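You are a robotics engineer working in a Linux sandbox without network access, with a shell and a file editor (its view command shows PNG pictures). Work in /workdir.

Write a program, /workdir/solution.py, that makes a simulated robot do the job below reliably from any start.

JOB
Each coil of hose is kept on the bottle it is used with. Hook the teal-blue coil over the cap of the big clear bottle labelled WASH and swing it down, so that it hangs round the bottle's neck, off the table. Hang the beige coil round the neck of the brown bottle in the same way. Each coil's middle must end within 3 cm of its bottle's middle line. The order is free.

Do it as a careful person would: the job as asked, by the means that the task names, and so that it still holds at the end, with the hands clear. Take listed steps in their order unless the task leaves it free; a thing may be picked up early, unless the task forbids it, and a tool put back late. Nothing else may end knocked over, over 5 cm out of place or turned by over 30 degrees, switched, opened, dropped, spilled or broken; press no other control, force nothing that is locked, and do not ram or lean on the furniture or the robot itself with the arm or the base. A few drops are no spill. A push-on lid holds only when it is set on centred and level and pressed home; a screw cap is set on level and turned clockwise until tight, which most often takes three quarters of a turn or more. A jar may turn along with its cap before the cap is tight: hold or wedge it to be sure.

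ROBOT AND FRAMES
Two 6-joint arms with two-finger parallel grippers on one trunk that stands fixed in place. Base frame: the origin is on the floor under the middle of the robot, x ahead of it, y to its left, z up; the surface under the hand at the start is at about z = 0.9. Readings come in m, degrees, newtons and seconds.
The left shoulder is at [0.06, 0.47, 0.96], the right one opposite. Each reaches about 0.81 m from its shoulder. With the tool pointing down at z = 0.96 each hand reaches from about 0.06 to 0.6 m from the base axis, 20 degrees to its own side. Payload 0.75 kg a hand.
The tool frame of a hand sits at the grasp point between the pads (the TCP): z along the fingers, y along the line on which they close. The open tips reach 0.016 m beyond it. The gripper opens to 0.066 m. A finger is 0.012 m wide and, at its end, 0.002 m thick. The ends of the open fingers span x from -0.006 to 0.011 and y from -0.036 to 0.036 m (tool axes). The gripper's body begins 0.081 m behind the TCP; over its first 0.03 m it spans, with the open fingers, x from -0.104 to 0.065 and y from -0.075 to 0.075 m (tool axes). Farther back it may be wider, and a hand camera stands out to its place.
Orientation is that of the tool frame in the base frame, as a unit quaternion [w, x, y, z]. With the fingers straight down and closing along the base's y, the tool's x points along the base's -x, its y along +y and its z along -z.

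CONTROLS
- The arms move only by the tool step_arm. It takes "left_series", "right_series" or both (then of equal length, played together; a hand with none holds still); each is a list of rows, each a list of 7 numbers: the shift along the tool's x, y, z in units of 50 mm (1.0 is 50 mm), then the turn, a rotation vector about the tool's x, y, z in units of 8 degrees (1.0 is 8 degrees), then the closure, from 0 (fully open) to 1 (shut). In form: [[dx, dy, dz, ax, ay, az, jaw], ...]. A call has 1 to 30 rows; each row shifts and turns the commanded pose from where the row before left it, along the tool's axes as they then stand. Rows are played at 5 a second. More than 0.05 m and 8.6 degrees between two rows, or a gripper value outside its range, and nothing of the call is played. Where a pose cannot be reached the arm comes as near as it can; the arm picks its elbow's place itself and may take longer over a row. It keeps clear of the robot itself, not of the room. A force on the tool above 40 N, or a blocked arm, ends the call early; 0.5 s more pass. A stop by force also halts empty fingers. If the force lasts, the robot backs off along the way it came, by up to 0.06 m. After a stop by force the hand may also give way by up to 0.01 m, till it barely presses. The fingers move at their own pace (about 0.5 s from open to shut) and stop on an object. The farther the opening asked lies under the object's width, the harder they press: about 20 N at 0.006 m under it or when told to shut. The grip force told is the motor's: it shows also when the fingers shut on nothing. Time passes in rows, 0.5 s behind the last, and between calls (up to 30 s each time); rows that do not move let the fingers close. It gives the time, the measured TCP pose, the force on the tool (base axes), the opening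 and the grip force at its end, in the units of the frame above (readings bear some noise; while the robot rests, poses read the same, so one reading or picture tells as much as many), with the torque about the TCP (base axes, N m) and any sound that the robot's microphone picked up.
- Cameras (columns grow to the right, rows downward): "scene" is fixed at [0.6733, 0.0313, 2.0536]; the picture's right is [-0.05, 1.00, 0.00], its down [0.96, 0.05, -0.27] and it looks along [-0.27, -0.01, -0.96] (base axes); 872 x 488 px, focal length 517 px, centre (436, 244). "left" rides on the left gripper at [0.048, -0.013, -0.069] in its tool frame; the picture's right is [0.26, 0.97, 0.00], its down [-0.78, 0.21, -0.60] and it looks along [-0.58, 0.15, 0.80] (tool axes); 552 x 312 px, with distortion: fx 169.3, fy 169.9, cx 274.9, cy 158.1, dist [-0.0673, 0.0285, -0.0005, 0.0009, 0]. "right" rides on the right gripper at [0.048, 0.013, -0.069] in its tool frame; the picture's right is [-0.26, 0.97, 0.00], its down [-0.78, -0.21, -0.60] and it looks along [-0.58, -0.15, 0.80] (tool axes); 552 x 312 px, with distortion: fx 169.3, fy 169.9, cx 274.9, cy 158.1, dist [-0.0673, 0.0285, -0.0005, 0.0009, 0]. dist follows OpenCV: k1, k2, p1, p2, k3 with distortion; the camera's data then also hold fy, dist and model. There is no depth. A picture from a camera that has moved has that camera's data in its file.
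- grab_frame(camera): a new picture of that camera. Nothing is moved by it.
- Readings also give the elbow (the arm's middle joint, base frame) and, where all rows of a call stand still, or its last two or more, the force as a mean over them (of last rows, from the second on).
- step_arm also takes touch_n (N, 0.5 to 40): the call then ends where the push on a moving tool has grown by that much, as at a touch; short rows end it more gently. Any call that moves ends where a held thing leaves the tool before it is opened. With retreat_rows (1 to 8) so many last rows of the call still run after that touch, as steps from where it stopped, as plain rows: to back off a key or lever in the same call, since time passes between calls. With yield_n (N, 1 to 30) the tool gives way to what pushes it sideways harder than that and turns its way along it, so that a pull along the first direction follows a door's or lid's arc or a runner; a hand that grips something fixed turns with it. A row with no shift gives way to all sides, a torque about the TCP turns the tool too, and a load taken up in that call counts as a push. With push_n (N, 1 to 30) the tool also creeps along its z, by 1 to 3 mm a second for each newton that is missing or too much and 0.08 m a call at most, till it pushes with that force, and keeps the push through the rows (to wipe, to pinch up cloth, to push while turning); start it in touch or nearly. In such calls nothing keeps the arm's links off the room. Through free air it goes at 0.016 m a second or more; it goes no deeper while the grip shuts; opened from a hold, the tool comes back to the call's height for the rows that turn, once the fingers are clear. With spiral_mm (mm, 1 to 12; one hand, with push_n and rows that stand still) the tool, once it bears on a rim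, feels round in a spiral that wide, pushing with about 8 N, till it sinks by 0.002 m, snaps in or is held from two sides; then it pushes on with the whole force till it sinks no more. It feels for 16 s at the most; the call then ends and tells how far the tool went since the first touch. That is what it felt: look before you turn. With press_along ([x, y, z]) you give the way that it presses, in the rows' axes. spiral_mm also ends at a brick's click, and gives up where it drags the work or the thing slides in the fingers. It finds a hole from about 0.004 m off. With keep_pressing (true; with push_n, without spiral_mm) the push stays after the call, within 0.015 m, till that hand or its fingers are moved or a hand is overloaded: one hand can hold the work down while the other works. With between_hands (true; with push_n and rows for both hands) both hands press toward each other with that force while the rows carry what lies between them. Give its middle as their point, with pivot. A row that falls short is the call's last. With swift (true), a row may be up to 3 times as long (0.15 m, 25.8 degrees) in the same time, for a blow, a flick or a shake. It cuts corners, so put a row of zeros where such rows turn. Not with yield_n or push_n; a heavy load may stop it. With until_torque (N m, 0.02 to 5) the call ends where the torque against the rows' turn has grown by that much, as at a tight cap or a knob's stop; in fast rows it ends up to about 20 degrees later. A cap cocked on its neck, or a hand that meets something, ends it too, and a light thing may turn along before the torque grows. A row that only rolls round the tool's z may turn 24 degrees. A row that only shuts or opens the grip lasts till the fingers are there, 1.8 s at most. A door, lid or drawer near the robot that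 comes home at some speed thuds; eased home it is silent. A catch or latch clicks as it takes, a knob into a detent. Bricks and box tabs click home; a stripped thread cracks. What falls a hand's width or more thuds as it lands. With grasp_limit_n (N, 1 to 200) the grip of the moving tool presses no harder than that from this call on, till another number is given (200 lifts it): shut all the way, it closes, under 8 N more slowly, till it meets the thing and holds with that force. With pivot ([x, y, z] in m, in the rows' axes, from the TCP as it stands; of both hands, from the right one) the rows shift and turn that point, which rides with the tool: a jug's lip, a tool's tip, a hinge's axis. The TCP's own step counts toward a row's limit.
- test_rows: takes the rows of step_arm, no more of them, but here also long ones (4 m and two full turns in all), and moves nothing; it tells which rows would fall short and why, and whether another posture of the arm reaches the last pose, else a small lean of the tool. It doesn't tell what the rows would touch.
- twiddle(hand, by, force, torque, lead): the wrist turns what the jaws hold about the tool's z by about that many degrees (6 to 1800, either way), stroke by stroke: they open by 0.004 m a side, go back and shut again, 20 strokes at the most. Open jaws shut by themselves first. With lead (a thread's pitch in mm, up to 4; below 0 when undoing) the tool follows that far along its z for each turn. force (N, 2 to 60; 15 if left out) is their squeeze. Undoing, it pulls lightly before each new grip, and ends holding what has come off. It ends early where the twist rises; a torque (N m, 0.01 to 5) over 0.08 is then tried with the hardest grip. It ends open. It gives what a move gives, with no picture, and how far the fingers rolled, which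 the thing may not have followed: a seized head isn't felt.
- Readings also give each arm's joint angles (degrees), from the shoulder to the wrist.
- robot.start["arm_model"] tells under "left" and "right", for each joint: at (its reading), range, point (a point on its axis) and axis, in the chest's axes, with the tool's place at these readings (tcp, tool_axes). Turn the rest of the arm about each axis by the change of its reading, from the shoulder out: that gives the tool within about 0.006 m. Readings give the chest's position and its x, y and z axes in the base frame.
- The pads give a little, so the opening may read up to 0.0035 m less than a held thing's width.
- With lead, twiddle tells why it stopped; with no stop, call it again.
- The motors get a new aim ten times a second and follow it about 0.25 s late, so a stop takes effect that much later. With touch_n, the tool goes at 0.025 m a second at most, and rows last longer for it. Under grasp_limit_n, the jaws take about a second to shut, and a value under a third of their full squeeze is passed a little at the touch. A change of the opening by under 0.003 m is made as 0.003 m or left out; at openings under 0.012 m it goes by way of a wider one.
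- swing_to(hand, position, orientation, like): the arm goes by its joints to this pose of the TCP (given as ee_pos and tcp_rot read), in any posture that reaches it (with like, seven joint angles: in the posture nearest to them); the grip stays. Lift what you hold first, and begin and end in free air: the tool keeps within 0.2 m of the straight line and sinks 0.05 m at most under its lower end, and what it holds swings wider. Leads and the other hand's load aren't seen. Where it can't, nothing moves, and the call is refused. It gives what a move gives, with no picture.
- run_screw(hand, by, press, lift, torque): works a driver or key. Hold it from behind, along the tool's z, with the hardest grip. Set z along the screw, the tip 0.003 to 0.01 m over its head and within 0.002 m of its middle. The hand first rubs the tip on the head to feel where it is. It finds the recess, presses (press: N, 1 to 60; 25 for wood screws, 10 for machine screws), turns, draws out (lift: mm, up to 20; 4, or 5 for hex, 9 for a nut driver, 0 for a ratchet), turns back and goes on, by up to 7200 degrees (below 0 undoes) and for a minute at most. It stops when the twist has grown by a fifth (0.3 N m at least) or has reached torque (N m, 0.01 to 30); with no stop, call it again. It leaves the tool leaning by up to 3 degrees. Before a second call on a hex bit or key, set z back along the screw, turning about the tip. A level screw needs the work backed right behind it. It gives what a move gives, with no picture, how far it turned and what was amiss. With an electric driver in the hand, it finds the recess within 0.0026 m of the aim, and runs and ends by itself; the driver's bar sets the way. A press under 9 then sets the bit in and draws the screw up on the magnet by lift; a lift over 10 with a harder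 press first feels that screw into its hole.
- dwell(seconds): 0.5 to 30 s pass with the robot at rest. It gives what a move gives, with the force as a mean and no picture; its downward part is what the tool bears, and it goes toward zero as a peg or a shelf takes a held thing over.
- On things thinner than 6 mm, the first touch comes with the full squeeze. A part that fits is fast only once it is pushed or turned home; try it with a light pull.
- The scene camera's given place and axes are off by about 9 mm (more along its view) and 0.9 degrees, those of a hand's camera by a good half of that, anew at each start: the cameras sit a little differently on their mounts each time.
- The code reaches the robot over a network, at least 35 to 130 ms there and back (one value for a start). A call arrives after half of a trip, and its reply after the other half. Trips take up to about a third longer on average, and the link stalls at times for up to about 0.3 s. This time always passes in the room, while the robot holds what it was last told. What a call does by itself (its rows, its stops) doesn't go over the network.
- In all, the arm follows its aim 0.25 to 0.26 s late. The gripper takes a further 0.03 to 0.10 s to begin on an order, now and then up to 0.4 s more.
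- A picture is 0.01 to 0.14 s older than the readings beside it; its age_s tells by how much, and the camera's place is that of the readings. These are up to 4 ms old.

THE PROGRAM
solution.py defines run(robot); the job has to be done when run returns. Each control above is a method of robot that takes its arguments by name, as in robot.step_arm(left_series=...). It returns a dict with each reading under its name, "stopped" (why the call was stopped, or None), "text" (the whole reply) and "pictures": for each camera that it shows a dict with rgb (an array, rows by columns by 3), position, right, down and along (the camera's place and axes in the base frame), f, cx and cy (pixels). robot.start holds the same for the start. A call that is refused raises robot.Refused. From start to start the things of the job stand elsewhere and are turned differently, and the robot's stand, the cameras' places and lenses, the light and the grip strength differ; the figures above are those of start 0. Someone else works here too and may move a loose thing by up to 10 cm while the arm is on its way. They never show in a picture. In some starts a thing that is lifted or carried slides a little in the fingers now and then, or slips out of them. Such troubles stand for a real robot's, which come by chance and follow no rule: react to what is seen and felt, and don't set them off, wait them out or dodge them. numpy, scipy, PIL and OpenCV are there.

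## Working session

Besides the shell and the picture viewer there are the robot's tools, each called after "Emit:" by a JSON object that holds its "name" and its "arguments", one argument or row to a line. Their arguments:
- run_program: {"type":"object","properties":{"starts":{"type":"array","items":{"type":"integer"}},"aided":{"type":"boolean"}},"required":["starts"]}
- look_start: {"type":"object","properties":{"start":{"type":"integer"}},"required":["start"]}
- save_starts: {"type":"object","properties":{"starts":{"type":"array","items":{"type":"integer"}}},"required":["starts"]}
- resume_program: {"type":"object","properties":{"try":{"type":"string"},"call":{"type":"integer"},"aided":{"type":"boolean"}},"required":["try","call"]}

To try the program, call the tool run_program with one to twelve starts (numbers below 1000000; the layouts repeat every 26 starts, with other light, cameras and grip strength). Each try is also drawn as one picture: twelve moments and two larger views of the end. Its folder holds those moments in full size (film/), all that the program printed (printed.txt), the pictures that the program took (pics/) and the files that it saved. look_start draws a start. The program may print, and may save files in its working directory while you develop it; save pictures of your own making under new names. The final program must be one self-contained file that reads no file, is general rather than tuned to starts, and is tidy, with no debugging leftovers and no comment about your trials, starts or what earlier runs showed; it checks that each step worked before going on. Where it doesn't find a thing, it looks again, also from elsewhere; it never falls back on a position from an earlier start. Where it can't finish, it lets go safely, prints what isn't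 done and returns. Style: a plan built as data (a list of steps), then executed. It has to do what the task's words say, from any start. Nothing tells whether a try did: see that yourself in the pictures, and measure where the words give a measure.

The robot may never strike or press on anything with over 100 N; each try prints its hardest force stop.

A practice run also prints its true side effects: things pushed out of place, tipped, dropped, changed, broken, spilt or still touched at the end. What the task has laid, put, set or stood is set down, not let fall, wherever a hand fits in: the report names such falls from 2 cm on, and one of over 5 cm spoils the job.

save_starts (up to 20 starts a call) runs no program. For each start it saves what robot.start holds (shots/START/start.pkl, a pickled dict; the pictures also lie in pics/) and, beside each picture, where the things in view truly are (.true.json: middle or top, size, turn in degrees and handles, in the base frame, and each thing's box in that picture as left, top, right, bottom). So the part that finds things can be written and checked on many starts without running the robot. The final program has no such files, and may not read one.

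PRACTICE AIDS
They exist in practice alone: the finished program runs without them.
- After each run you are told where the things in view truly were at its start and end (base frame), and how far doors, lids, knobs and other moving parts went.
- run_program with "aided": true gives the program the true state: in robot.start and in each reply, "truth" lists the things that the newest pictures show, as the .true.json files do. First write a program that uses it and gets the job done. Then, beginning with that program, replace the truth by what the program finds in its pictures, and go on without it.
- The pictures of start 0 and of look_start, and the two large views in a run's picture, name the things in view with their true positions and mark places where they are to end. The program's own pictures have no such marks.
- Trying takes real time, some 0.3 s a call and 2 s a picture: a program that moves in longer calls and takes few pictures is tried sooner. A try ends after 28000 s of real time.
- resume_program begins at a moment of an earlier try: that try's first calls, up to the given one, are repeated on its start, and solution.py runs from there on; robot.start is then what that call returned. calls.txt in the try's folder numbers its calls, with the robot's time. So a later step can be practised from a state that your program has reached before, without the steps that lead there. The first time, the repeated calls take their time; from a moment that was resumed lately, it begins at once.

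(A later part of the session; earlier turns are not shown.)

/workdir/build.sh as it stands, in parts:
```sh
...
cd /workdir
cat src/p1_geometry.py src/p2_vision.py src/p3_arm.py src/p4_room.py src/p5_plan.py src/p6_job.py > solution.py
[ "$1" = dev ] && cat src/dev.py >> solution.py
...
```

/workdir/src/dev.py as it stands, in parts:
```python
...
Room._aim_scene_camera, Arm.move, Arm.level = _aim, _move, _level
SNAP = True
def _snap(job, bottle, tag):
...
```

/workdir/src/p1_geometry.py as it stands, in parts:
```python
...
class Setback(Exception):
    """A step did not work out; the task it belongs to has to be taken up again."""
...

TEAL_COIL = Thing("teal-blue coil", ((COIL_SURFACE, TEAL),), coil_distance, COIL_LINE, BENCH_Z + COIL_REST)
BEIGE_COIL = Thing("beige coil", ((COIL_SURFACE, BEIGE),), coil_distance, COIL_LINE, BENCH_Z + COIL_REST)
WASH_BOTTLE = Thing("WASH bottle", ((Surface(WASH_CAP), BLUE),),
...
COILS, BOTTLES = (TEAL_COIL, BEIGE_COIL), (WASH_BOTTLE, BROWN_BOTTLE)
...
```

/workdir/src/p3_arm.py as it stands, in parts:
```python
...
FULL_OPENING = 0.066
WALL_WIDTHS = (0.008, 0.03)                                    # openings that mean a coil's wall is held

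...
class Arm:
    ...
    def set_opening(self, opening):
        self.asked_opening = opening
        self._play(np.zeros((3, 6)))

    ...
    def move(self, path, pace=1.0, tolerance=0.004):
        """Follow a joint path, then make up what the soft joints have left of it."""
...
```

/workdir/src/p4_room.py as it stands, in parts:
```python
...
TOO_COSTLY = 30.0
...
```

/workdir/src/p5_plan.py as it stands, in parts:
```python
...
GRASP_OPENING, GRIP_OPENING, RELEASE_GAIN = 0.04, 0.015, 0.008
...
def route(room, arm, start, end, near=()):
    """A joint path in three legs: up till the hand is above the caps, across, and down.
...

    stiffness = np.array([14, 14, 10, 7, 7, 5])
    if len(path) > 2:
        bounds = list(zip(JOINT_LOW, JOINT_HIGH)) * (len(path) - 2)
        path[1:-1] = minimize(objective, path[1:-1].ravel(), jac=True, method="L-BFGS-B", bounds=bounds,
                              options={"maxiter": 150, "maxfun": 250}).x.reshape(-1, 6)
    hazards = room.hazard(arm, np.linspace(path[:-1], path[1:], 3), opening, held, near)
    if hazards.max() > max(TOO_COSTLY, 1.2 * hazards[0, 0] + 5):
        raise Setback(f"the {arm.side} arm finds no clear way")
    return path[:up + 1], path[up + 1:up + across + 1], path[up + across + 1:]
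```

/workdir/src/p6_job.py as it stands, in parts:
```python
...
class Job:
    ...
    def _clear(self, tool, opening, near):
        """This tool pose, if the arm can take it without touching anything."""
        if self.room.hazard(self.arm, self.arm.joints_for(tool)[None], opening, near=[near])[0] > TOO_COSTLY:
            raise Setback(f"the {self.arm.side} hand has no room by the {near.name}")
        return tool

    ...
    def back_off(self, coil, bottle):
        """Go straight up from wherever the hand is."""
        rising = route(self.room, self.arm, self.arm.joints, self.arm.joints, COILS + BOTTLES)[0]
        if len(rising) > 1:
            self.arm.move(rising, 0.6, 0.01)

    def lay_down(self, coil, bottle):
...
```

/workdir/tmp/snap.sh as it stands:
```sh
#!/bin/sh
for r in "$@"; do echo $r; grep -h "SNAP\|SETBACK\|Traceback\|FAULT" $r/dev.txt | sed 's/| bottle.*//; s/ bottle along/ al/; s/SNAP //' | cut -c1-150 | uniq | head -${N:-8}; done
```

```bash
cd /workdir; f() { grep -v "call \|move miss\|level ->\|aim by\|SNAP sw" $1/dev.txt | sed 's/(sup \([0-9.]*\) shown \([0-9.]*\) n [0-9]*)/\1 \2/; s/ cpu=.*//; s/teal-blue coil/T/; s/beige coil/B/; s/REL believed.*RELERR/RELERR/; s/| bottle.*//' | awk '/^==/{printf "%s ", $2 "(" $4 ")"; next} {print ""; printf "%s", $0}' | cut -c1-190; }; f runs/017_start1 | sed -n '8,60p'; echo; echo; f runs/017_start7 | grep -A4 FAULT; grep -B3 -A3 "passed its limit" runs/017_start1/dev.txt | cut -c1-200
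```

```text
    grasp left side+1 pitch+39 splay0 a-147 cost1.0 hangs True
    pic5 left T: score 0.73 0.90 0.66 at [0.677, 0.167, 0.908] lean 1.5 ERR [-1.0, -0.0, -4.9] truetilt 0take(t=19.9) 
    pic7 left T: score 0.72 0.89 0.65 at [0.678, 0.168, 0.914] lean 0.4 ERR [-0.3, 0.8, 0.6] truetilt 0lift(t=27.8) 
    pic9 in hand: score 0.63 0.96 0.44 at [0.67, 0.175, 0.933] lean 0.7 ERR [-0.2, -0.1, 0.5] truetilt 1 change [-8.1, 2.9, -6.8] [-0.7  0.3 10.6] pinch [53.0, -0.0, 1.2]carry(t=30.8) 
    swing cost 2.5 tilt 20 up [0.34 0.  ] off 19
FAULT ['drop', 'carry', 'teal', -1, 0.45]
!! SETBACK the left arm ended its move early: the held thing has left the toolback_off(t=37.6) park(t=39.5) find(t=47.2) 
    pic11 scene T: score 0.93 0.93 1.00 at [0.559, 0.292, 0.913] lean 0.9 ERR [1.3, 0.2, 0.1] truetilt 180gauge(t=47.2) approach(t=47.2) 
    grasp left side+1 pitch+39 splay0 a-157 cost1.1 hangs True
    pic13 left T: score 0.78 0.95 0.68 at [0.558, 0.29, 0.913] lean 1.8 ERR [-0.5, -1.9, 0.5] truetilt 180take(t=63.5) 
    pic15 left T: score 0.77 0.94 0.66 at [0.557, 0.29, 0.914] lean 1.1 ERR [-0.6, -1.7, 0.7] truetilt 180lift(t=77.5) 
    pic17 in hand: score 0.58 0.90 0.42 at [0.553, 0.298, 0.941] lean 1.7 ERR [-0.0, -3.7, 2.0] truetilt 179 change [-5.3, 1.3, -5.9] [-1.9  0.6  7.5] pinch [54.2, 0.0, 0.5]carry(t=80.6) 
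    swing cost 2.1 tilt 20 up [0.34 0.  ] off 17
    pic19 in hand: score 0.59 0.90 0.44 at [0.389, 0.151, 1.193] lean 9.1 ERR [-1.1, 3.2, -1.8] truetilt 171 change [-2.0, 0.6, 0.5] [ 4.3 -1.   1.4] pinch [53.7, 0.0, 1.2]
    RELERR [-2.1, 1.0, -1.8] aimed True in_view Truepoise(t=87.6) 
    swing cost 1.8 tilt 20 up [0.34 0.  ] off 17
    pic21 in hand: score 0.59 0.90 0.43 at [0.416, 0.091, 1.16] lean 20.6 ERR [-0.1, 2.6, 0.2] truetilt 159 change [2.4, -0.2, -0.4] [-4.2  0.  -1.7] pinch [53.7, 0.0, -0.6]
    RELERR [-2.1, 0.8, 0.2] aimed True in_view Truehook(t=89.8) 
    pic23 in hand: score 0.54 0.82 0.42 at [0.416, 0.092, 1.097] lean 19.2 ERR [-0.1, 0.9, 1.8] truetilt 159 change [1.1, 0.0, 0.2] [-2.1  1.  -1. ] pinch [53.5, 0.0, -0.2]
    RELERR [-1.8, 1.5, 1.8] aimed True in_view Trueswing_down(t=95.6) let_go(t=101.8) 
    SNAP let_go WASH bottle along 15 aside 2 z 145 tilt 148 | plan 17 z 157 tilt 18 park(t=111.3) verify(t=119.2) find(t=119.2) 
    pic27 scene T: score 0.79 0.79 1.00 at [0.408, 0.088, 1.043] lean 30.7 ERR [-0.9, 1.4, -2.4] truetilt 148find(t=119.2) 
    pic28 scene T: score 0.79 0.79 1.00 at [0.408, 0.089, 1.042] lean 30.7 ERR [-1.0, 1.5, -2.6] truetilt 148gauge(t=119.2) approach(t=119.2) 
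    grasp right side-1 pitch+24 splay0 a-164 cost0.4 hangs Truepark() 
    pic29 scene T: score 0.79 0.79 1.00 at [0.408, 0.088, 1.043] lean 30.8 ERR [-0.9, 1.4, -2.3] truetilt 148
    pic30 right B: score 0.81 0.98 0.70 at [0.545, -0.141, 0.919] lean 2.4 ERR [1.9, 3.1, 5.7] truetilt 0
    pic31 scene T: score 0.78 0.78 1.00 at [0.411, 0.086, 1.042] lean 30.9 ERR [2.0, -1.3, -3.1] truetilt 148take(t=131.3) 
    pic32 right B: score 0.80 0.96 0.70 at [0.546, -0.143, 0.914] lean 1.1 ERR [3.1, 0.5, 0.6] truetilt 0
    pic33 scene T: score 0.78 0.78 1.00 at [0.412, 0.084, 1.042] lean 31.0 ERR [3.4, -2.6, -2.7] truetilt 148
FAULT ['late_ghost', 'take', 'beig', -1, [0.03, 0.02, 0], 'beig']
!! SETBACK the right arm ended its move early: stopped in row 1 (right hand): the force on the tool passed its limit at 40 N (the readings are from after the stop); the commanded pose is now
    pic34 scene T: score 0.80 0.80 1.00 at [0.412, 0.084, 1.042] lean 31.0 ERR [3.4, -2.6, -2.7] truetilt 148
    pic34 scene B: score 0.98 0.98 1.00 at [0.544, -0.144, 0.912] lean 0.5 ERR [3.9, -0.1, -0.7] truetilt 0gauge(t=159.9) approach(t=159.9) 
    grasp right side+1 pitch+24 splay0 a-86 cost0.4 hangs True
    pic35 scene T: score 0.78 0.78 1.00 at [0.412, 0.084, 1.042] lean 31.0 ERR [3.4, -2.6, -2.7] truetilt 148
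    pic36 right B: score 0.81 0.94 0.75 at [0.538, -0.148, 0.908] lean 4.0 ERR [-2.3, -3.7, -4.5] truetilt 0
    pic37 scene T: score 0.78 0.78 1.00 at [0.411, 0.082, 1.042] lean 30.9 ERR [2.0, -5.2, -2.6] truetilt 148take(t=177.1) 
    pic38 right B: score 0.76 0.89 0.73 at [0.543, -0.147, 0.913] lean 2.0 ERR [2.7, -3.2, 0.2] truetilt 0
    pic39 scene T: score 0.78 0.78 1.00 at [0.413, 0.082, 1.042] lean 31.1 ERR [4.1, -5.4, -3.1] truetilt 148lift(t=184.1) 
    pic40 in hand: score 0.69 0.89 0.61 at [0.543, -0.146, 0.938] lean 0.8 ERR [3.8, -3.6, 0.5] truetilt 0 change [-0.6, -3.2, -2.2] [-0.1  0.7  0.8] pinch [58.2, 0.0, 0.4]
    pic41 scene T: score 0.78 0.78 1.00 at [0.413, 0.082, 1.042] lean 31.0 ERR [3.9, -5.3, -3.1] truetilt 148carry(t=187.2) 
    swing cost 2.3 tilt 20 up [0.17 0.3 ] off 17
    pic42 in hand: score 0.70 0.90 0.61 at [0.381, -0.166, 1.213] lean 8.1 ERR [0.1, -0.8, -1.0] truetilt 9 change [-0.6, 0.1, -0.1] [-0.4 -0.7  0.6] pinch [58.2, 0.0, -0.3]
    pic43 scene T: score 0.79 0.79 1.00 at [0.408, 0.083, 1.042] lean 30.7 ERR [-1.4, -4.1, -2.6] truetilt 148
    RELERR [0.5, 2.7, -1.0] aimed True in_view Truepoise(t=193.1) 
    swing cost 2.3 tilt 20 up [0.17 0.3 ] off 17
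    pic44 in hand: score 0.68 0.88 0.60 at [0.412, -0.076, 1.173] lean 19.5 ERR [3.1, -3.1, -4.7] truetilt 21 change [0.6, -0.1, 0.7] [-0.8  0.1 -0.9] pinch [58.2, 0.0, 0.2]
    pic45 scene T: score 0.75 0.78 0.92 at [0.412, 0.08, 1.043] lean 31.2 ERR [3.1, -7.4, -2.2] truetilt 148
    RELERR [-1.0, 2.9, -4.7] aimed True in_view Truehook(t=196.8) 
    pic46 in hand: score 0.67 0.87 0.59 at [0.413, -0.078, 1.105] lean 20.4 ERR [3.8, -5.0, -5.0] truetilt 22 change [-0.6, -0.2, -0.1] [0.2 0.  0.6] pinch [58.4, 0.0, 0.4]
    pic47 scene brown bottle: score 0.31 0.76 0.26 NOT FOUND
    pic47 scene T: score 0.79 0.79 1.00 at [0.413, 0.078, 1.041] lean 31.0 ERR [4.2, -8.6, -3.7] truetilt 148
    RELERR [-1.6, 2.8, -5.0] aimed True in_view Falseswing_down(t=202.8) let_go(t=211.1) 


FAULT ['loosen', 'carry', 'teal', -1, 0.77, 2]
!! SETBACK the T has left the left handback_off(t=38.5) park(t=38.5) find(t=44.3) 
    pic11 scene T: score 0.94 0.94 1.00 at [0.564, 0.2, 0.913] lean 0.6 ERR [-9.8, 3.1, -0.5] truetilt 0gauge(t=44.3) approach(t=44.3) 
    grasp left side+1 pitch+32 splay0 a-147 cost0.8 hangs True
    pic13 left T: score 0.72 0.91 0.62 at [0.574, 0.201, 0.913] lean 0.5 ERR [0.3, 3.7, -0.4] truetilt 0take(t=55.9) 
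--
FAULT ['loosen', 'poise', 'beig', -1, 0.77, 1]
    pic38 in hand: score 0.68 0.89 0.59 at [0.351, -0.194, 1.173] lean 19.8 ERR [0.1, -1.3, 1.3] truetilt 18 change [-0.2, -0.2, 0.3] [0.4 0.  0. ] pinch [54.8, 0.0, -0.8]
    pic39 scene T: score 0.89 0.89 1.00 at [0.316, 0.114, 1.038] lean 28.5 ERR [0.4, -4.8, -7.2] truetilt 30
    RELERR [1.1, 0.9, 1.3] aimed True in_view Truehook(t=139.8) 
    pic40 in hand: score 0.64 0.83 0.59 at [0.352, -0.195, 1.106] lean 19.7 ERR [-0.1, -1.1, 2.1] truetilt 18 change [0.2, -0.0, -0.5] [0. 0. 0.] pinch [54.8, 0.0, -1.3]
      call right t=147.3 rows=2 p=[0.5254, -0.1404, 0.9292] F=26 gap=0.0382 
      call right t=148.3 rows=2 p=[0.5249, -0.1406, 0.9287] F=24 gap=0.0379 
     move miss [1.8, -1.2, 4.4] q [ 26.  51.  48.  27.  73. 101.]
      call right t=149.2 rows=3 p=[0.5204, -0.1399, 0.921] F=7 gap=0.0226 ['stops so far: 1, the hardest at 40 N', 'stopped in row 1 (right hand): the force on the tool passed its limit at 40 N (the r
!! SETBACK the right arm ended its move early: stopped in row 1 (right hand): the force on the tool passed its limit at 40 N (the readings are from after the stop); the commanded pose is now the measu
== back_off beige coil t=149.2 cpu=13
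      call right t=153.7 rows=16 p=[0.5199, -0.1457, 1.1674] F=11 gap=0.0 ['stops so far: 1, the hardest at 40 N']
     move miss [5.8, -6.0, -3.4] q [ 25.  34.  38.  32.  76. 107.]
```

```bash
cd /workdir; grep -h "call .* gap=0.0[01]" runs/01[5-7]_*/dev.txt | sed 's/.*gap=\([0-9.]*\).*/\1/' | awk '{printf "%.3f\n",$1}' | sort | uniq -c | tr '\n' ' '
python3 - <<'E'
p='src/p3_arm.py'; s=open(p).read()
s=s.replace("WALL_WIDTHS = (0.008, 0.03) ","WALL_WIDTHS = (0.004, 0.03) ")
open(p,'w').write(s)
p='src/p5_plan.py'; s=open(p).read()
s=s.replace('''        raise Setback(f"the {arm.side} arm finds no clear way")''','''        room.mishaps.append(tools[1])
        raise Setback(f"the {arm.side} arm finds no clear way")''')
open(p,'w').write(s)
p='src/p6_job.py'; s=open(p).read()
s=s.replace('''        """Go straight up from wherever the hand is."""
        rising = route(self.room, self.arm, self.arm.joints, self.arm.joints, COILS + BOTTLES)[0]
        if len(rising) > 1:
            self.arm.move(rising, 0.6, 0.01)
''','''        """Undo a grasp that has gone amiss, and go straight up from wherever the hand is."""
        arm = self.arm
        if not arm.load and arm.asked_opening == 0 and arm.opening > WALL_WIDTHS[0]:
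            arm.set_opening(GRASP_OPENING)
        rising = route(self.room, arm, arm.joints, arm.joints, COILS + BOTTLES)[0]
        if len(rising) > 1:
            arm.move(rising, 0.6, 0.01)
''')
s=s.replace('''[near])[0] > TOO_COSTLY:
''','''[near])[0] > TOO_COSTLY:
            self.room.mishaps.append(tool)
''')
open(p,'w').write(s)
E
sed -i 's/^SNAP = True/SNAP = False/' src/dev.py; ./build.sh dev
```

```text
    149 0.014      52 0.015      37 0.016      94 0.017      59 0.018     102 0.019      13 0.020 1568 solution.py
```

Emit:
{"name": "run_program", "arguments": {
  "starts": [1000,1001,1002,1003,1004,1005,1006,1007,1008,1009,1010,1011]
}}

```text
start 1000: the program ran to its end; ended at 299 s after 217 calls; force stops 0; side effects: none; picture: runs/018_start1000/film.png
truly, at the start (base frame, m): tied hose coil middle [0.522, 0.278, 0.913], turned -173.0 degrees; media bottle middle [0.407, 0.125, 1.004], turned -44.0 degrees; tied hose coil middle [0.524, -0.199, 0.913], turned -180.0 degrees; reagent bottle middle [0.441, -0.051, 1.01], turned 6.0 degrees; bottle cap middle [0.407, 0.125, 1.099], turned -44.0 degrees; record sheet middle [0.525, 0.725, 0.9], its own corners [[0.622, 0.879, 0.9], [0.412, 0.868, 0.9], [0.428, 0.571, 0.9], [0.638, 0.582, 0.9]], 100% lying open; beaker middle [0.664, 0.372, 0.94], turned -150.0 degrees; bottle cap middle [0.44, -0.051, 1.113], turned 6.0 degrees
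truly, at the end (base frame, m): tied hose coil middle [0.39, 0.12, 1.046], turned -117.0 degrees; media bottle middle [0.404, 0.124, 1.004], turned -45.0 degrees; tied hose coil middle [0.431, -0.04, 1.058], turned 124.0 degrees; reagent bottle middle [0.441, -0.049, 1.01], turned 6.0 degrees; bottle cap middle [0.404, 0.124, 1.099], turned -45.0 degrees; record sheet middle [0.525, 0.725, 0.9], its own corners [[0.622, 0.879, 0.9], [0.412, 0.868, 0.9], [0.428, 0.571, 0.9], [0.638, 0.582, 0.9]], 100% lying open; beaker middle [0.664, 0.372, 0.94], turned -150.0 degrees; bottle cap middle [0.44, -0.049, 1.113], turned 6.0 degrees
truly, parts that move: upper stand clamp slides from 0 (shut) to 60 (open) mm: -0 at the start, -0 to -0 on the way, -0 at the end; lower stand clamp slides from -70 (shut) to 10 (open) mm: -0 at the start, -0 to -0 on the way, -0 at the end; coater valve turns from 0 (shut) to 180 (open) degrees: 180 at the start, 180 to 180 on the way, 180 at the end
hook: the brown bottle is no longer where it was
hook: the brown bottle is no longer where it was
hook: the brown bottle is no longer where it was
hook: the brown bottle is no longer where it was
hook: the brown bottle is no longer where it was
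hook: the brown bottle is no longer where it was
Done: the teal-blue coil hangs on the WASH bottle, 15 mm from its middle line.
Done: the beige coil hangs on the brown bottle, 13 mm from its middle line.

start 1001: the program ran to its end; ended at 133 s after 87 calls; force stops 0; side effects: none; picture: runs/018_start1001/film.png
truly, at the start (base frame, m): tied hose coil middle [0.557, 0.148, 0.913], turned 8.0 degrees; media bottle middle [0.315, 0.204, 1.004], turned -29.0 degrees; tied hose coil middle [0.476, -0.236, 0.913], turned -151.0 degrees; reagent bottle middle [0.317, -0.075, 1.01], turned 179.0 degrees; bottle cap middle [0.315, 0.204, 1.099], turned -29.0 degrees; beaker middle [0.564, 0.372, 0.94], turned -150.0 degrees; record sheet middle [0.425, 0.725, 0.9], its own corners [[0.522, 0.879, 0.9], [0.312, 0.868, 0.9], [0.328, 0.571, 0.9], [0.538, 0.582, 0.9]], 100% lying open; bottle cap middle [0.318, -0.075, 1.113], turned 179.0 degrees; note sheet middle [0.62, -0.42, 0.9], its own corners [[0.51, -0.354, 0.9], [0.52, -0.501, 0.9], [0.73, -0.486, 0.9], [0.72, -0.339, 0.9]], 100% lying open; retort stand middle [0.624, 0.402, 1.022], turned -90.0 degrees; upper stand clamp middle [0.704, 0.395, 1.075], slid to -0.0 (shut 0.0, open 0.06); pen middle [0.4, 0.791, 0.906], turned -170.0 degrees; paper towel middle [0.631, 0.578, 0.922], its own corners [[0.578, 0.538, 0.9], [0.584, 0.51, 0.947], [0.691, 0.631, 0.942], [0.686, 0.645, 0.908]], 24% lying open; sample cup middle [0.655, 0.525, 0.923], turned -90.0 degrees; lower stand clamp middle [0.704, 0.395, 1.025], slid to -0.0 (shut -0.07, open 0.01)
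truly, at the end (base frame, m): tied hose coil middle [0.303, 0.202, 1.044], turned -5.0 degrees; media bottle middle [0.315, 0.204, 1.004], turned -29.0 degrees; tied hose coil middle [0.329, -0.075, 1.058], turned -115.0 degrees; reagent bottle middle [0.317, -0.075, 1.01], turned 178.0 degrees; bottle cap middle [0.315, 0.204, 1.099], turned -29.0 degrees; beaker middle [0.564, 0.372, 0.94], turned -150.0 degrees; record sheet middle [0.425, 0.725, 0.9], its own corners [[0.522, 0.879, 0.9], [0.312, 0.868, 0.9], [0.328, 0.571, 0.9], [0.538, 0.582, 0.9]], 100% lying open; bottle cap middle [0.318, -0.075, 1.113], turned 178.0 degrees; note sheet middle [0.62, -0.42, 0.9], its own corners [[0.51, -0.354, 0.9], [0.52, -0.501, 0.9], [0.73, -0.486, 0.9], [0.72, -0.339, 0.9]], 100% lying open; retort stand middle [0.624, 0.402, 1.022], turned -90.0 degrees; paper towel middle [0.631, 0.578, 0.922], its own corners [[0.578, 0.538, 0.9], [0.584, 0.51, 0.947], [0.691, 0.631, 0.942], [0.686, 0.645, 0.908]], 24% lying open; sample cup middle [0.655, 0.525, 0.923], turned -90.0 degrees; lower stand clamp middle [0.704, 0.395, 1.025], slid to -0.0 (shut -0.07, open 0.01)
truly, parts that move: upper stand clamp slides from 0 (shut) to 60 (open) mm: -0 at the start, -0 to -0 on the way, -0 at the end; lower stand clamp slides from -70 (shut) to 10 (open) mm: -0 at the start, -0 to -0 on the way, -0 at the end; evaporator valve turns from 0 (shut) to 180 (open) degrees: 180 at the start, 180 to 180 on the way, 180 at the end; purge valve turns from 0 (shut) to 180 (open) degrees: 180 at the start, 180 to 180 on the way, 180 at the end
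Done: the teal-blue coil hangs on the WASH bottle, 11 mm from its middle line.
Done: the beige coil hangs on the brown bottle, 12 mm from its middle line.

start 1002: the program ran to its end; ended at 134 s after 95 calls; force stops 0; side effects: none; picture: runs/018_start1002/film.png
truly, at the start (base frame, m): tied hose coil middle [0.566, 0.132, 0.913], turned -173.0 degrees; media bottle middle [0.375, 0.159, 1.004], turned -178.0 degrees; tied hose coil middle [0.469, -0.238, 0.913], turned 150.0 degrees; reagent bottle middle [0.478, -0.036, 1.01], turned 29.0 degrees; bottle cap middle [0.375, 0.159, 1.099], turned -178.0 degrees; beaker middle [0.614, 0.372, 0.94], turned -150.0 degrees; record sheet middle [0.475, 0.725, 0.9], its own corners [[0.572, 0.879, 0.9], [0.362, 0.868, 0.9], [0.378, 0.571, 0.9], [0.588, 0.582, 0.9]], 100% lying open; pen middle [0.45, 0.791, 0.906], turned -170.0 degrees
truly, at the end (base frame, m): tied hose coil middle [0.365, 0.159, 1.044], turned -152.0 degrees; media bottle middle [0.375, 0.158, 1.004], turned -178.0 degrees; tied hose coil middle [0.463, -0.031, 1.057], turned 90.0 degrees; reagent bottle middle [0.478, -0.036, 1.01], turned 29.0 degrees; bottle cap middle [0.375, 0.158, 1.099], turned -178.0 degrees; beaker middle [0.614, 0.372, 0.94], turned -150.0 degrees; record sheet middle [0.475, 0.725, 0.9], its own corners [[0.572, 0.879, 0.9], [0.362, 0.868, 0.9], [0.378, 0.571, 0.9], [0.588, 0.582, 0.9]], 100% lying open
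truly, parts that move: evaporator valve turns from 0 (shut) to 180 (open) degrees: 180 at the start, 180 to 180 on the way, 180 at the end; coater valve turns from 0 (shut) to 180 (open) degrees: 180 at the start, 180 to 180 on the way, 180 at the end; purge valve turns from 0 (shut) to 180 (open) degrees: 180 at the start, 180 to 180 on the way, 180 at the end; upper stand clamp slides from 0 (shut) to 60 (open) mm: -0 at the start, -0 to -0 on the way, -0 at the end; lower stand clamp slides from -70 (shut) to 10 (open) mm: -0 at the start, -0 to -0 on the way, -0 at the end
Done: the teal-blue coil hangs on the WASH bottle, 11 mm from its middle line.
Done: the beige coil hangs on the brown bottle, 15 mm from its middle line.

start 1003: the program ran to its end; ended at 123 s after 86 calls; force stops 0; side effects: none; picture: runs/018_start1003/film.png
truly, at the start (base frame, m): tied hose coil middle [0.63, 0.138, 0.913], turned -6.0 degrees; media bottle middle [0.459, 0.033, 1.004], turned 30.0 degrees; tied hose coil middle [0.464, -0.316, 0.913], turned -33.0 degrees; reagent bottle middle [0.458, -0.141, 1.01], turned -11.0 degrees; bottle cap middle [0.457, -0.141, 1.113], turned -11.0 degrees; record sheet middle [0.475, 0.675, 0.9], its own corners [[0.572, 0.829, 0.9], [0.362, 0.818, 0.9], [0.378, 0.521, 0.9], [0.588, 0.532, 0.9]], 100% lying open; pen middle [0.45, 0.741, 0.906], turned -170.0 degrees; beaker middle [0.614, 0.322, 0.94], turned -150.0 degrees
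truly, at the end (base frame, m): tied hose coil middle [0.445, 0.027, 1.049], turned -19.0 degrees; media bottle middle [0.459, 0.033, 1.004], turned 30.0 degrees; tied hose coil middle [0.47, -0.146, 1.057], turned -94.0 degrees; reagent bottle middle [0.458, -0.141, 1.01], turned -11.0 degrees; bottle cap middle [0.457, -0.141, 1.113], turned -11.0 degrees; record sheet middle [0.475, 0.675, 0.9], its own corners [[0.572, 0.829, 0.9], [0.362, 0.818, 0.9], [0.378, 0.521, 0.9], [0.588, 0.532, 0.9]], 100% lying open; pen middle [0.45, 0.741, 0.906], turned -170.0 degrees; beaker middle [0.614, 0.322, 0.94], turned -150.0 degrees; paper towel middle [0.681, 0.528, 0.922], its own corners [[0.628, 0.488, 0.9], [0.634, 0.46, 0.947], [0.741, 0.581, 0.942], [0.736, 0.595, 0.908]], 24% lying open
truly, parts that move: evaporator valve turns from 0 (shut) to 180 (open) degrees: 180 at the start, 180 to 180 on the way, 180 at the end; coater valve turns from 0 (shut) to 180 (open) degrees: 180 at the start, 180 to 180 on the way, 180 at the end; purge valve turns from 0 (shut) to 180 (open) degrees: 180 at the start, 180 to 180 on the way, 180 at the end; upper stand clamp slides from 0 (shut) to 60 (open) mm: -0 at the start, -0 to -0 on the way, -0 at the end; lower stand clamp slides from -70 (shut) to 10 (open) mm: -0 at the start, -0 to -0 on the way, -0 at the end; gas panel inlet valve turns from 0 (shut) to 180 (open) degrees: 180 at the start, 180 to 180 on the way, 180 at the end; gas panel regulator turns from 0 (shut) to 270 (open) degrees: 0 at the start, 0 to 0 on the way, 0 at the end
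Done: the teal-blue coil hangs on the WASH bottle, 16 mm from its middle line.
Done: the beige coil hangs on the brown bottle, 13 mm from its middle line.

start 1004: the program ran to its end; ended at 130 s after 87 calls; force stops 0; side effects: none; picture: runs/018_start1004/film.png
truly, at the start (base frame, m): tied hose coil middle [0.612, 0.183, 0.913], turned -41.0 degrees; media bottle middle [0.348, 0.135, 1.004], turned 32.0 degrees; tied hose coil middle [0.357, -0.211, 0.913], turned 140.0 degrees; reagent bottle middle [0.318, -0.04, 1.01], turned 118.0 degrees; bottle cap middle [0.348, 0.135, 1.099], turned 32.0 degrees; beaker middle [0.564, 0.372, 0.94], turned -150.0 degrees; record sheet middle [0.425, 0.725, 0.9], its own corners [[0.522, 0.879, 0.9], [0.312, 0.868, 0.9], [0.328, 0.571, 0.9], [0.538, 0.582, 0.9]], 100% lying open; note sheet middle [0.62, -0.42, 0.9], its own corners [[0.51, -0.354, 0.9], [0.52, -0.501, 0.9], [0.73, -0.486, 0.9], [0.72, -0.339, 0.9]], 100% lying open; retort stand middle [0.624, 0.402, 1.022], turned -90.0 degrees; pen middle [0.4, 0.791, 0.906], turned -170.0 degrees; upper stand clamp middle [0.704, 0.395, 1.075], slid to -0.0 (shut 0.0, open 0.06); paper towel middle [0.631, 0.578, 0.922], its own corners [[0.578, 0.538, 0.9], [0.584, 0.51, 0.947], [0.691, 0.631, 0.942], [0.686, 0.645, 0.908]], 24% lying open; sample cup middle [0.655, 0.525, 0.923], turned -90.0 degrees; bottle cap middle [0.318, -0.041, 1.113], turned 118.0 degrees; lower stand clamp middle [0.704, 0.395, 1.025], slid to -0.0 (shut -0.07, open 0.01)
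truly, at the end (base frame, m): tied hose coil middle [0.337, 0.132, 1.049], turned -63.0 degrees; media bottle middle [0.347, 0.136, 1.004], turned 32.0 degrees; tied hose coil middle [0.33, -0.039, 1.058], turned 83.0 degrees; reagent bottle middle [0.318, -0.04, 1.01], turned 118.0 degrees; bottle cap middle [0.347, 0.136, 1.099], turned 32.0 degrees; beaker middle [0.564, 0.372, 0.94], turned -150.0 degrees; record sheet middle [0.425, 0.725, 0.9], its own corners [[0.522, 0.879, 0.9], [0.312, 0.868, 0.9], [0.328, 0.571, 0.9], [0.538, 0.582, 0.9]], 100% lying open; note sheet middle [0.62, -0.42, 0.9], its own corners [[0.51, -0.354, 0.9], [0.52, -0.501, 0.9], [0.73, -0.486, 0.9], [0.72, -0.339, 0.9]], 100% lying open; pen middle [0.4, 0.791, 0.906], turned -170.0 degrees; retort stand middle [0.624, 0.402, 1.022], turned -90.0 degrees; paper towel middle [0.631, 0.578, 0.922], its own corners [[0.578, 0.538, 0.9], [0.584, 0.51, 0.947], [0.691, 0.631, 0.942], [0.686, 0.645, 0.908]], 24% lying open; upper stand clamp middle [0.704, 0.395, 1.075], slid to -0.0 (shut 0.0, open 0.06); sample cup middle [0.655, 0.525, 0.923], turned -90.0 degrees; bottle cap middle [0.318, -0.041, 1.113], turned 118.0 degrees; lower stand clamp middle [0.704, 0.395, 1.025], slid to -0.0 (shut -0.07, open 0.01)
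truly, parts that move: upper stand clamp slides from 0 (shut) to 60 (open) mm: -0 at the start, -0 to -0 on the way, -0 at the end; lower stand clamp slides from -70 (shut) to 10 (open) mm: -0 at the start, -0 to -0 on the way, -0 at the end; coater valve turns from 0 (shut) to 180 (open) degrees: 180 at the start, 180 to 180 on the way, 180 at the end
Done: the teal-blue coil hangs on the WASH bottle, 12 mm from its middle line.
Done: the beige coil hangs on the brown bottle, 13 mm from its middle line.

start 1005: the program ran to its end; ended at 152 s after 101 calls; force stops 0; side effects: none; picture: runs/018_start1005/film.png
truly, at the start (base frame, m): tied hose coil middle [0.565, -0.037, 0.913], turned 50.0 degrees; media bottle middle [0.376, 0.017, 1.004], turned -167.0 degrees; tied hose coil middle [0.55, -0.27, 0.913], turned -90.0 degrees; reagent bottle middle [0.394, -0.271, 1.01], turned -53.0 degrees; bottle cap middle [0.394, -0.27, 1.113], turned -53.0 degrees; record sheet middle [0.475, 0.625, 0.9], its own corners [[0.572, 0.779, 0.9], [0.362, 0.768, 0.9], [0.378, 0.471, 0.9], [0.588, 0.482, 0.9]], 100% lying open; pen middle [0.45, 0.691, 0.906], turned -170.0 degrees; beaker middle [0.614, 0.272, 0.94], turned -150.0 degrees; paper towel middle [0.681, 0.478, 0.922], its own corners [[0.628, 0.438, 0.9], [0.634, 0.41, 0.947], [0.741, 0.531, 0.942], [0.736, 0.545, 0.908]], 24% lying open
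truly, at the end (base frame, m): tied hose coil middle [0.39, 0.003, 1.045], turned 86.0 degrees; media bottle middle [0.38, 0.013, 1.004], turned -165.0 degrees; tied hose coil middle [0.381, -0.267, 1.057], turned -135.0 degrees; reagent bottle middle [0.394, -0.271, 1.01], turned -53.0 degrees; bottle cap middle [0.393, -0.27, 1.113], turned -53.0 degrees; record sheet middle [0.475, 0.625, 0.9], its own corners [[0.572, 0.779, 0.9], [0.362, 0.768, 0.9], [0.378, 0.471, 0.9], [0.588, 0.482, 0.9]], 100% lying open; pen middle [0.45, 0.691, 0.906], turned -170.0 degrees; beaker middle [0.614, 0.272, 0.94], turned -150.0 degrees; paper towel middle [0.681, 0.478, 0.922], its own corners [[0.628, 0.438, 0.9], [0.634, 0.41, 0.947], [0.741, 0.531, 0.942], [0.736, 0.545, 0.908]], 24% lying open
truly, parts that move: purge valve turns from 0 (shut) to 180 (open) degrees: 180 at the start, 180 to 180 on the way, 180 at the end; coater valve turns from 0 (shut) to 180 (open) degrees: 180 at the start, 180 to 180 on the way, 180 at the end
Done: the teal-blue coil hangs on the WASH bottle, 15 mm from its middle line.
Done: the beige coil hangs on the brown bottle, 13 mm from its middle line.

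start 1006: the program ran to its end; ended at 133 s after 93 calls; force stops 0; side effects: none; picture: runs/018_start1006/film.png
truly, at the start (base frame, m): tied hose coil middle [0.514, 0.073, 0.913], turned -100.0 degrees; media bottle middle [0.352, 0.099, 1.004], turned -75.0 degrees; tied hose coil middle [0.375, -0.214, 0.913], turned -63.0 degrees; reagent bottle middle [0.37, -0.07, 1.01], turned -90.0 degrees; beaker middle [0.564, 0.372, 0.94], turned -150.0 degrees; bottle cap middle [0.352, 0.099, 1.099], turned -75.0 degrees; record sheet middle [0.425, 0.725, 0.9], its own corners [[0.522, 0.879, 0.9], [0.312, 0.868, 0.9], [0.328, 0.571, 0.9], [0.538, 0.582, 0.9]], 100% lying open; bottle cap middle [0.37, -0.069, 1.113], turned -90.0 degrees; note sheet middle [0.62, -0.42, 0.9], its own corners [[0.51, -0.354, 0.9], [0.52, -0.501, 0.9], [0.73, -0.486, 0.9], [0.72, -0.339, 0.9]], 100% lying open; retort stand middle [0.624, 0.402, 1.022], turned -90.0 degrees; upper stand clamp middle [0.704, 0.395, 1.075], slid to -0.0 (shut 0.0, open 0.06); pen middle [0.4, 0.791, 0.906], turned -170.0 degrees; paper towel middle [0.631, 0.578, 0.922], its own corners [[0.578, 0.538, 0.9], [0.584, 0.51, 0.947], [0.691, 0.631, 0.942], [0.686, 0.645, 0.908]], 24% lying open; sample cup middle [0.655, 0.525, 0.923], turned -90.0 degrees; lower stand clamp middle [0.704, 0.395, 1.025], slid to -0.0 (shut -0.07, open 0.01)
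truly, at the end (base frame, m): tied hose coil middle [0.338, 0.095, 1.044], turned -61.0 degrees; media bottle middle [0.352, 0.099, 1.004], turned -75.0 degrees; tied hose coil middle [0.381, -0.074, 1.058], turned -130.0 degrees; reagent bottle middle [0.37, -0.07, 1.01], turned -90.0 degrees; beaker middle [0.564, 0.372, 0.94], turned -150.0 degrees; bottle cap middle [0.352, 0.099, 1.099], turned -75.0 degrees; record sheet middle [0.425, 0.725, 0.9], its own corners [[0.522, 0.879, 0.9], [0.312, 0.868, 0.9], [0.328, 0.571, 0.9], [0.538, 0.582, 0.9]], 100% lying open; bottle cap middle [0.37, -0.069, 1.113], turned -90.0 degrees; note sheet middle [0.62, -0.42, 0.9], its own corners [[0.51, -0.354, 0.9], [0.52, -0.501, 0.9], [0.73, -0.486, 0.9], [0.72, -0.339, 0.9]], 100% lying open; retort stand middle [0.624, 0.402, 1.022], turned -90.0 degrees; pen middle [0.4, 0.791, 0.906], turned -170.0 degrees; upper stand clamp middle [0.704, 0.395, 1.075], slid to -0.0 (shut 0.0, open 0.06); paper towel middle [0.631, 0.578, 0.922], its own corners [[0.578, 0.538, 0.9], [0.584, 0.51, 0.947], [0.691, 0.631, 0.942], [0.686, 0.645, 0.908]], 24% lying open; lower stand clamp middle [0.704, 0.395, 1.025], slid to -0.0 (shut -0.07, open 0.01)
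truly, parts that move: upper stand clamp slides from 0 (shut) to 60 (open) mm: -0 at the start, -0 to -0 on the way, -0 at the end; lower stand clamp slides from -70 (shut) to 10 (open) mm: -0 at the start, -0 to -0 on the way, -0 at the end; coater valve turns from 0 (shut) to 180 (open) degrees: 180 at the start, 180 to 180 on the way, 180 at the end; evaporator valve turns from 0 (shut) to 180 (open) degrees: 180 at the start, 180 to 180 on the way, 180 at the end; purge valve turns from 0 (shut) to 180 (open) degrees: 180 at the start, 180 to 180 on the way, 180 at the end
Done: the teal-blue coil hangs on the WASH bottle, 15 mm from its middle line.
Done: the beige coil hangs on the brown bottle, 11 mm from its middle line.

start 1007: the program ran to its end; ended at 136 s after 84 calls; force stops 0; side effects: none; picture: runs/018_start1007/film.png
truly, at the start (base frame, m): tied hose coil middle [0.528, 0.195, 0.913], turned 83.0 degrees; media bottle middle [0.297, 0.112, 1.004], turned 7.0 degrees; tied hose coil middle [0.395, -0.247, 0.913], turned 95.0 degrees; reagent bottle middle [0.298, -0.057, 1.01], turned -163.0 degrees; beaker middle [0.564, 0.372, 0.94], turned -150.0 degrees; bottle cap middle [0.297, 0.112, 1.099], turned 7.0 degrees; record sheet middle [0.425, 0.725, 0.9], its own corners [[0.522, 0.879, 0.9], [0.312, 0.868, 0.9], [0.328, 0.571, 0.9], [0.538, 0.582, 0.9]], 100% lying open; note sheet middle [0.62, -0.42, 0.9], its own corners [[0.51, -0.354, 0.9], [0.52, -0.501, 0.9], [0.73, -0.486, 0.9], [0.72, -0.339, 0.9]], 100% lying open; retort stand middle [0.624, 0.402, 1.022], turned -90.0 degrees; bottle cap middle [0.299, -0.057, 1.113], turned -163.0 degrees; upper stand clamp middle [0.704, 0.395, 1.075], slid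 to -0.0 (shut 0.0, open 0.06); paper towel middle [0.631, 0.578, 0.922], its own corners [[0.578, 0.538, 0.9], [0.584, 0.51, 0.947], [0.691, 0.631, 0.942], [0.686, 0.645, 0.908]], 24% lying open; pen middle [0.4, 0.791, 0.906], turned -170.0 degrees; sample cup middle [0.655, 0.525, 0.923], turned -90.0 degrees; lower stand clamp middle [0.704, 0.395, 1.025], slid to -0.0 (shut -0.07, open 0.01)
truly, at the end (base frame, m): tied hose coil middle [0.284, 0.118, 1.045], turned 37.0 degrees; media bottle middle [0.297, 0.112, 1.004], turned 7.0 degrees; tied hose coil middle [0.288, -0.041, 1.058], turned -1.0 degrees; reagent bottle middle [0.296, -0.053, 1.01], turned -163.0 degrees; beaker middle [0.564, 0.372, 0.94], turned -150.0 degrees; bottle cap middle [0.297, 0.112, 1.099], turned 7.0 degrees; record sheet middle [0.425, 0.725, 0.9], its own corners [[0.522, 0.879, 0.9], [0.312, 0.868, 0.9], [0.328, 0.571, 0.9], [0.538, 0.582, 0.9]], 100% lying open; note sheet middle [0.62, -0.42, 0.9], its own corners [[0.51, -0.354, 0.9], [0.52, -0.501, 0.9], [0.73, -0.486, 0.9], [0.72, -0.339, 0.9]], 100% lying open; retort stand middle [0.624, 0.402, 1.022], turned -90.0 degrees; upper stand clamp middle [0.704, 0.395, 1.075], slid to -0.0 (shut 0.0, open 0.06); bottle cap middle [0.297, -0.053, 1.113], turned -163.0 degrees; paper towel middle [0.631, 0.578, 0.922], its own corners [[0.578, 0.538, 0.9], [0.584, 0.51, 0.947], [0.691, 0.631, 0.942], [0.686, 0.645, 0.908]], 24% lying open; sample cup middle [0.655, 0.525, 0.923], turned -90.0 degrees; lower stand clamp middle [0.704, 0.395, 1.025], slid to -0.0 (shut -0.07, open 0.01)
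truly, parts that move: upper stand clamp slides from 0 (shut) to 60 (open) mm: -0 at the start, -0 to -0 on the way, -0 at the end; lower stand clamp slides from -70 (shut) to 10 (open) mm: -0 at the start, -0 to -0 on the way, -0 at the end; coater valve turns from 0 (shut) to 180 (open) degrees: 180 at the start, 180 to 180 on the way, 180 at the end
Done: the teal-blue coil hangs on the WASH bottle, 14 mm from its middle line.
Done: the beige coil hangs on the brown bottle, 15 mm from its middle line.

start 1008: the program ran to its end; ended at 156 s after 100 calls; force stops 0; side effects: none; picture: runs/018_start1008/film.png
truly, at the start (base frame, m): tied hose coil middle [0.573, 0.111, 0.913], turned -172.0 degrees; media bottle middle [0.366, 0.039, 1.004], turned -30.0 degrees; tied hose coil middle [0.518, -0.283, 0.913], turned 24.0 degrees; reagent bottle middle [0.346, -0.119, 1.01], turned -25.0 degrees; bottle cap middle [0.345, -0.119, 1.113], turned -25.0 degrees; record sheet middle [0.475, 0.675, 0.9], its own corners [[0.572, 0.829, 0.9], [0.362, 0.818, 0.9], [0.378, 0.521, 0.9], [0.588, 0.532, 0.9]], 100% lying open; pen middle [0.45, 0.741, 0.906], turned -170.0 degrees; beaker middle [0.614, 0.322, 0.94], turned -150.0 degrees; bottle cap middle [0.366, 0.039, 1.099], turned -30.0 degrees
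truly, at the end (base frame, m): tied hose coil middle [0.349, 0.038, 1.047], turned 154.0 degrees; media bottle middle [0.364, 0.039, 1.004], turned -30.0 degrees; tied hose coil middle [0.339, -0.108, 1.057], turned 45.0 degrees; reagent bottle middle [0.346, -0.119, 1.01], turned -25.0 degrees; bottle cap middle [0.345, -0.119, 1.113], turned -25.0 degrees; record sheet middle [0.475, 0.675, 0.9], its own corners [[0.572, 0.829, 0.9], [0.362, 0.818, 0.9], [0.378, 0.521, 0.9], [0.588, 0.532, 0.9]], 100% lying open; pen middle [0.45, 0.741, 0.906], turned -170.0 degrees; beaker middle [0.614, 0.322, 0.94], turned -150.0 degrees; bottle cap middle [0.364, 0.039, 1.099], turned -30.0 degrees
truly, parts that move: evaporator valve turns from 0 (shut) to 180 (open) degrees: 180 at the start, 180 to 180 on the way, 180 at the end; coater valve turns from 0 (shut) to 180 (open) degrees: 180 at the start, 180 to 180 on the way, 180 at the end; purge valve turns from 0 (shut) to 180 (open) degrees: 180 at the start, 180 to 180 on the way, 180 at the end; upper stand clamp slides from 0 (shut) to 60 (open) mm: -0 at the start, -0 to -0 on the way, -0 at the end; lower stand clamp slides from -70 (shut) to 10 (open) mm: -0 at the start, -0 to -0 on the way, -0 at the end
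Done: the teal-blue coil hangs on the WASH bottle, 15 mm from its middle line.
Done: the beige coil hangs on the brown bottle, 16 mm from its middle line.

start 1009: the program ran to its end; ended at 125 s after 84 calls; force stops 0; side effects: none; picture: runs/018_start1009/film.png
truly, at the start (base frame, m): tied hose coil middle [0.393, 0.182, 0.913], turned 8.0 degrees; media bottle middle [0.381, 0.022, 1.004], turned 99.0 degrees; tied hose coil middle [0.502, -0.252, 0.913], turned -174.0 degrees; reagent bottle middle [0.336, -0.17, 1.01], turned 41.0 degrees; bottle cap middle [0.335, -0.17, 1.113], turned 41.0 degrees; beaker middle [0.564, 0.372, 0.94], turned -150.0 degrees; record sheet middle [0.425, 0.725, 0.9], its own corners [[0.522, 0.879, 0.9], [0.312, 0.868, 0.9], [0.328, 0.571, 0.9], [0.538, 0.582, 0.9]], 100% lying open; note sheet middle [0.62, -0.42, 0.9], its own corners [[0.51, -0.354, 0.9], [0.52, -0.501, 0.9], [0.73, -0.486, 0.9], [0.72, -0.339, 0.9]], 100% lying open; retort stand middle [0.624, 0.402, 1.022], turned -90.0 degrees; upper stand clamp middle [0.704, 0.395, 1.075], slid to -0.0 (shut 0.0, open 0.06); pen middle [0.4, 0.791, 0.906], turned -170.0 degrees; paper towel middle [0.631, 0.578, 0.922], its own corners [[0.578, 0.538, 0.9], [0.584, 0.51, 0.947], [0.691, 0.631, 0.942], [0.686, 0.645, 0.908]], 24% lying open; sample cup middle [0.655, 0.525, 0.923], turned -90.0 degrees; lower stand clamp middle [0.704, 0.395, 1.025], slid to -0.0 (shut -0.07, open 0.01)
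truly, at the end (base frame, m): tied hose coil middle [0.368, 0.025, 1.046], turned 85.0 degrees; media bottle middle [0.381, 0.022, 1.004], turned 99.0 degrees; tied hose coil middle [0.351, -0.167, 1.058], turned -127.0 degrees; reagent bottle middle [0.337, -0.168, 1.01], turned 40.0 degrees; bottle cap middle [0.337, -0.169, 1.113], turned 40.0 degrees; beaker middle [0.564, 0.372, 0.94], turned -150.0 degrees; record sheet middle [0.425, 0.725, 0.9], its own corners [[0.522, 0.879, 0.9], [0.312, 0.868, 0.9], [0.328, 0.571, 0.9], [0.538, 0.582, 0.9]], 100% lying open; retort stand middle [0.624, 0.402, 1.022], turned -90.0 degrees; note sheet middle [0.62, -0.42, 0.9], its own corners [[0.51, -0.354, 0.9], [0.52, -0.501, 0.9], [0.73, -0.486, 0.9], [0.72, -0.339, 0.9]], 100% lying open
truly, parts that move: upper stand clamp slides from 0 (shut) to 60 (open) mm: -0 at the start, -0 to -0 on the way, -0 at the end; lower stand clamp slides from -70 (shut) to 10 (open) mm: -0 at the start, -0 to -0 on the way, -0 at the end
Done: the teal-blue coil hangs on the WASH bottle, 14 mm from its middle line.
Done: the beige coil hangs on the brown bottle, 13 mm from its middle line.

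start 1010: the program ran to its end; ended at 128 s after 88 calls; force stops 0; side effects: none; picture: runs/018_start1010/film.png
truly, at the start (base frame, m): tied hose coil middle [0.555, 0.169, 0.913], turned -64.0 degrees; media bottle middle [0.367, 0.135, 1.004], turned 2.0 degrees; tied hose coil middle [0.499, -0.21, 0.913], turned -6.0 degrees; reagent bottle middle [0.461, -0.062, 1.01], turned -37.0 degrees; bottle cap middle [0.367, 0.135, 1.099], turned 2.0 degrees; beaker middle [0.614, 0.422, 0.94], turned -150.0 degrees; record sheet middle [0.475, 0.775, 0.9], its own corners [[0.572, 0.929, 0.9], [0.362, 0.918, 0.9], [0.378, 0.621, 0.9], [0.588, 0.632, 0.9]], 100% lying open; bottle cap middle [0.46, -0.062, 1.113], turned -37.0 degrees
truly, at the end (base frame, m): tied hose coil middle [0.375, 0.153, 1.046], turned -71.0 degrees; media bottle middle [0.369, 0.139, 1.004], turned 1.0 degrees; tied hose coil middle [0.449, -0.06, 1.058], turned -64.0 degrees; reagent bottle middle [0.461, -0.062, 1.01], turned -37.0 degrees; bottle cap middle [0.369, 0.139, 1.099], turned 1.0 degrees; beaker middle [0.614, 0.422, 0.94], turned -150.0 degrees; record sheet middle [0.475, 0.775, 0.9], its own corners [[0.572, 0.929, 0.9], [0.362, 0.918, 0.9], [0.378, 0.621, 0.9], [0.588, 0.632, 0.9]], 100% lying open; bottle cap middle [0.46, -0.062, 1.113], turned -37.0 degrees; retort stand middle [0.674, 0.452, 1.022], turned -90.0 degrees
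truly, parts that move: coater valve turns from 0 (shut) to 180 (open) degrees: 180 at the start, 180 to 180 on the way, 180 at the end; evaporator valve turns from 0 (shut) to 180 (open) degrees: 180 at the start, 180 to 180 on the way, 180 at the end; purge valve turns from 0 (shut) to 180 (open) degrees: 180 at the start, 180 to 180 on the way, 180 at the end; upper stand clamp slides from 0 (shut) to 60 (open) mm: -0 at the start, -0 to -0 on the way, -0 at the end; lower stand clamp slides from -70 (shut) to 10 (open) mm: -0 at the start, -0 to -0 on the way, -0 at the end
Done: the teal-blue coil hangs on the WASH bottle, 14 mm from its middle line.
Done: the beige coil hangs on the brown bottle, 13 mm from its middle line.

start 1011: the program ran to its end; ended at 466 s after 341 calls; force stops 0; side effects: none; picture: runs/018_start1011/film.png
truly, at the start (base frame, m): tied hose coil middle [0.661, 0.157, 0.913], turned 3.0 degrees; media bottle middle [0.421, 0.105, 1.004], turned -178.0 degrees; tied hose coil middle [0.524, -0.298, 0.913], turned -44.0 degrees; reagent bottle middle [0.558, -0.131, 1.01], turned 62.0 degrees; bottle cap middle [0.421, 0.105, 1.099], turned -178.0 degrees; record sheet middle [0.525, 0.675, 0.9], its own corners [[0.622, 0.829, 0.9], [0.412, 0.818, 0.9], [0.428, 0.521, 0.9], [0.638, 0.532, 0.9]], 100% lying open; bottle cap middle [0.558, -0.132, 1.113], turned 62.0 degrees
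truly, at the end (base frame, m): tied hose coil middle [0.409, 0.102, 1.045], turned -20.0 degrees; media bottle middle [0.422, 0.105, 1.004], turned -178.0 degrees; tied hose coil middle [0.545, -0.14, 1.057], turned 138.0 degrees; reagent bottle middle [0.558, -0.131, 1.01], turned 62.0 degrees; bottle cap middle [0.422, 0.105, 1.099], turned -178.0 degrees; record sheet middle [0.525, 0.675, 0.9], its own corners [[0.622, 0.829, 0.9], [0.412, 0.818, 0.9], [0.428, 0.521, 0.9], [0.638, 0.532, 0.9]], 100% lying open; bottle cap middle [0.558, -0.132, 1.113], turned 62.0 degrees
truly, parts that move: coater valve turns from 0 (shut) to 180 (open) degrees: 180 at the start, 180 to 180 on the way, 180 at the end; evaporator valve turns from 0 (shut) to 180 (open) degrees: 180 at the start, 180 to 180 on the way, 180 at the end; upper stand clamp slides from 0 (shut) to 60 (open) mm: -0 at the start, -0 to -0 on the way, -0 at the end; lower stand clamp slides from -70 (shut) to 10 (open) mm: -0 at the start, -0 to -0 on the way, -0 at the end
hook: the brown bottle is no longer where it was
hook: the brown bottle is no longer where it was
hook: the brown bottle is no longer where it was
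hook: the brown bottle is no longer where it was
hook: the brown bottle is no longer where it was
hook: the brown bottle is no longer where it was
hook: the brown bottle is no longer where it was
hook: the brown bottle is no longer where it was
hook: the brown bottle is no longer where it was
hook: the brown bottle is no longer where it was
hook: the brown bottle is no longer where it was
Done: the teal-blue coil hangs on the WASH bottle, 14 mm from its middle line.
Done: the beige coil hangs on the brown bottle, 16 mm from its middle line.
```

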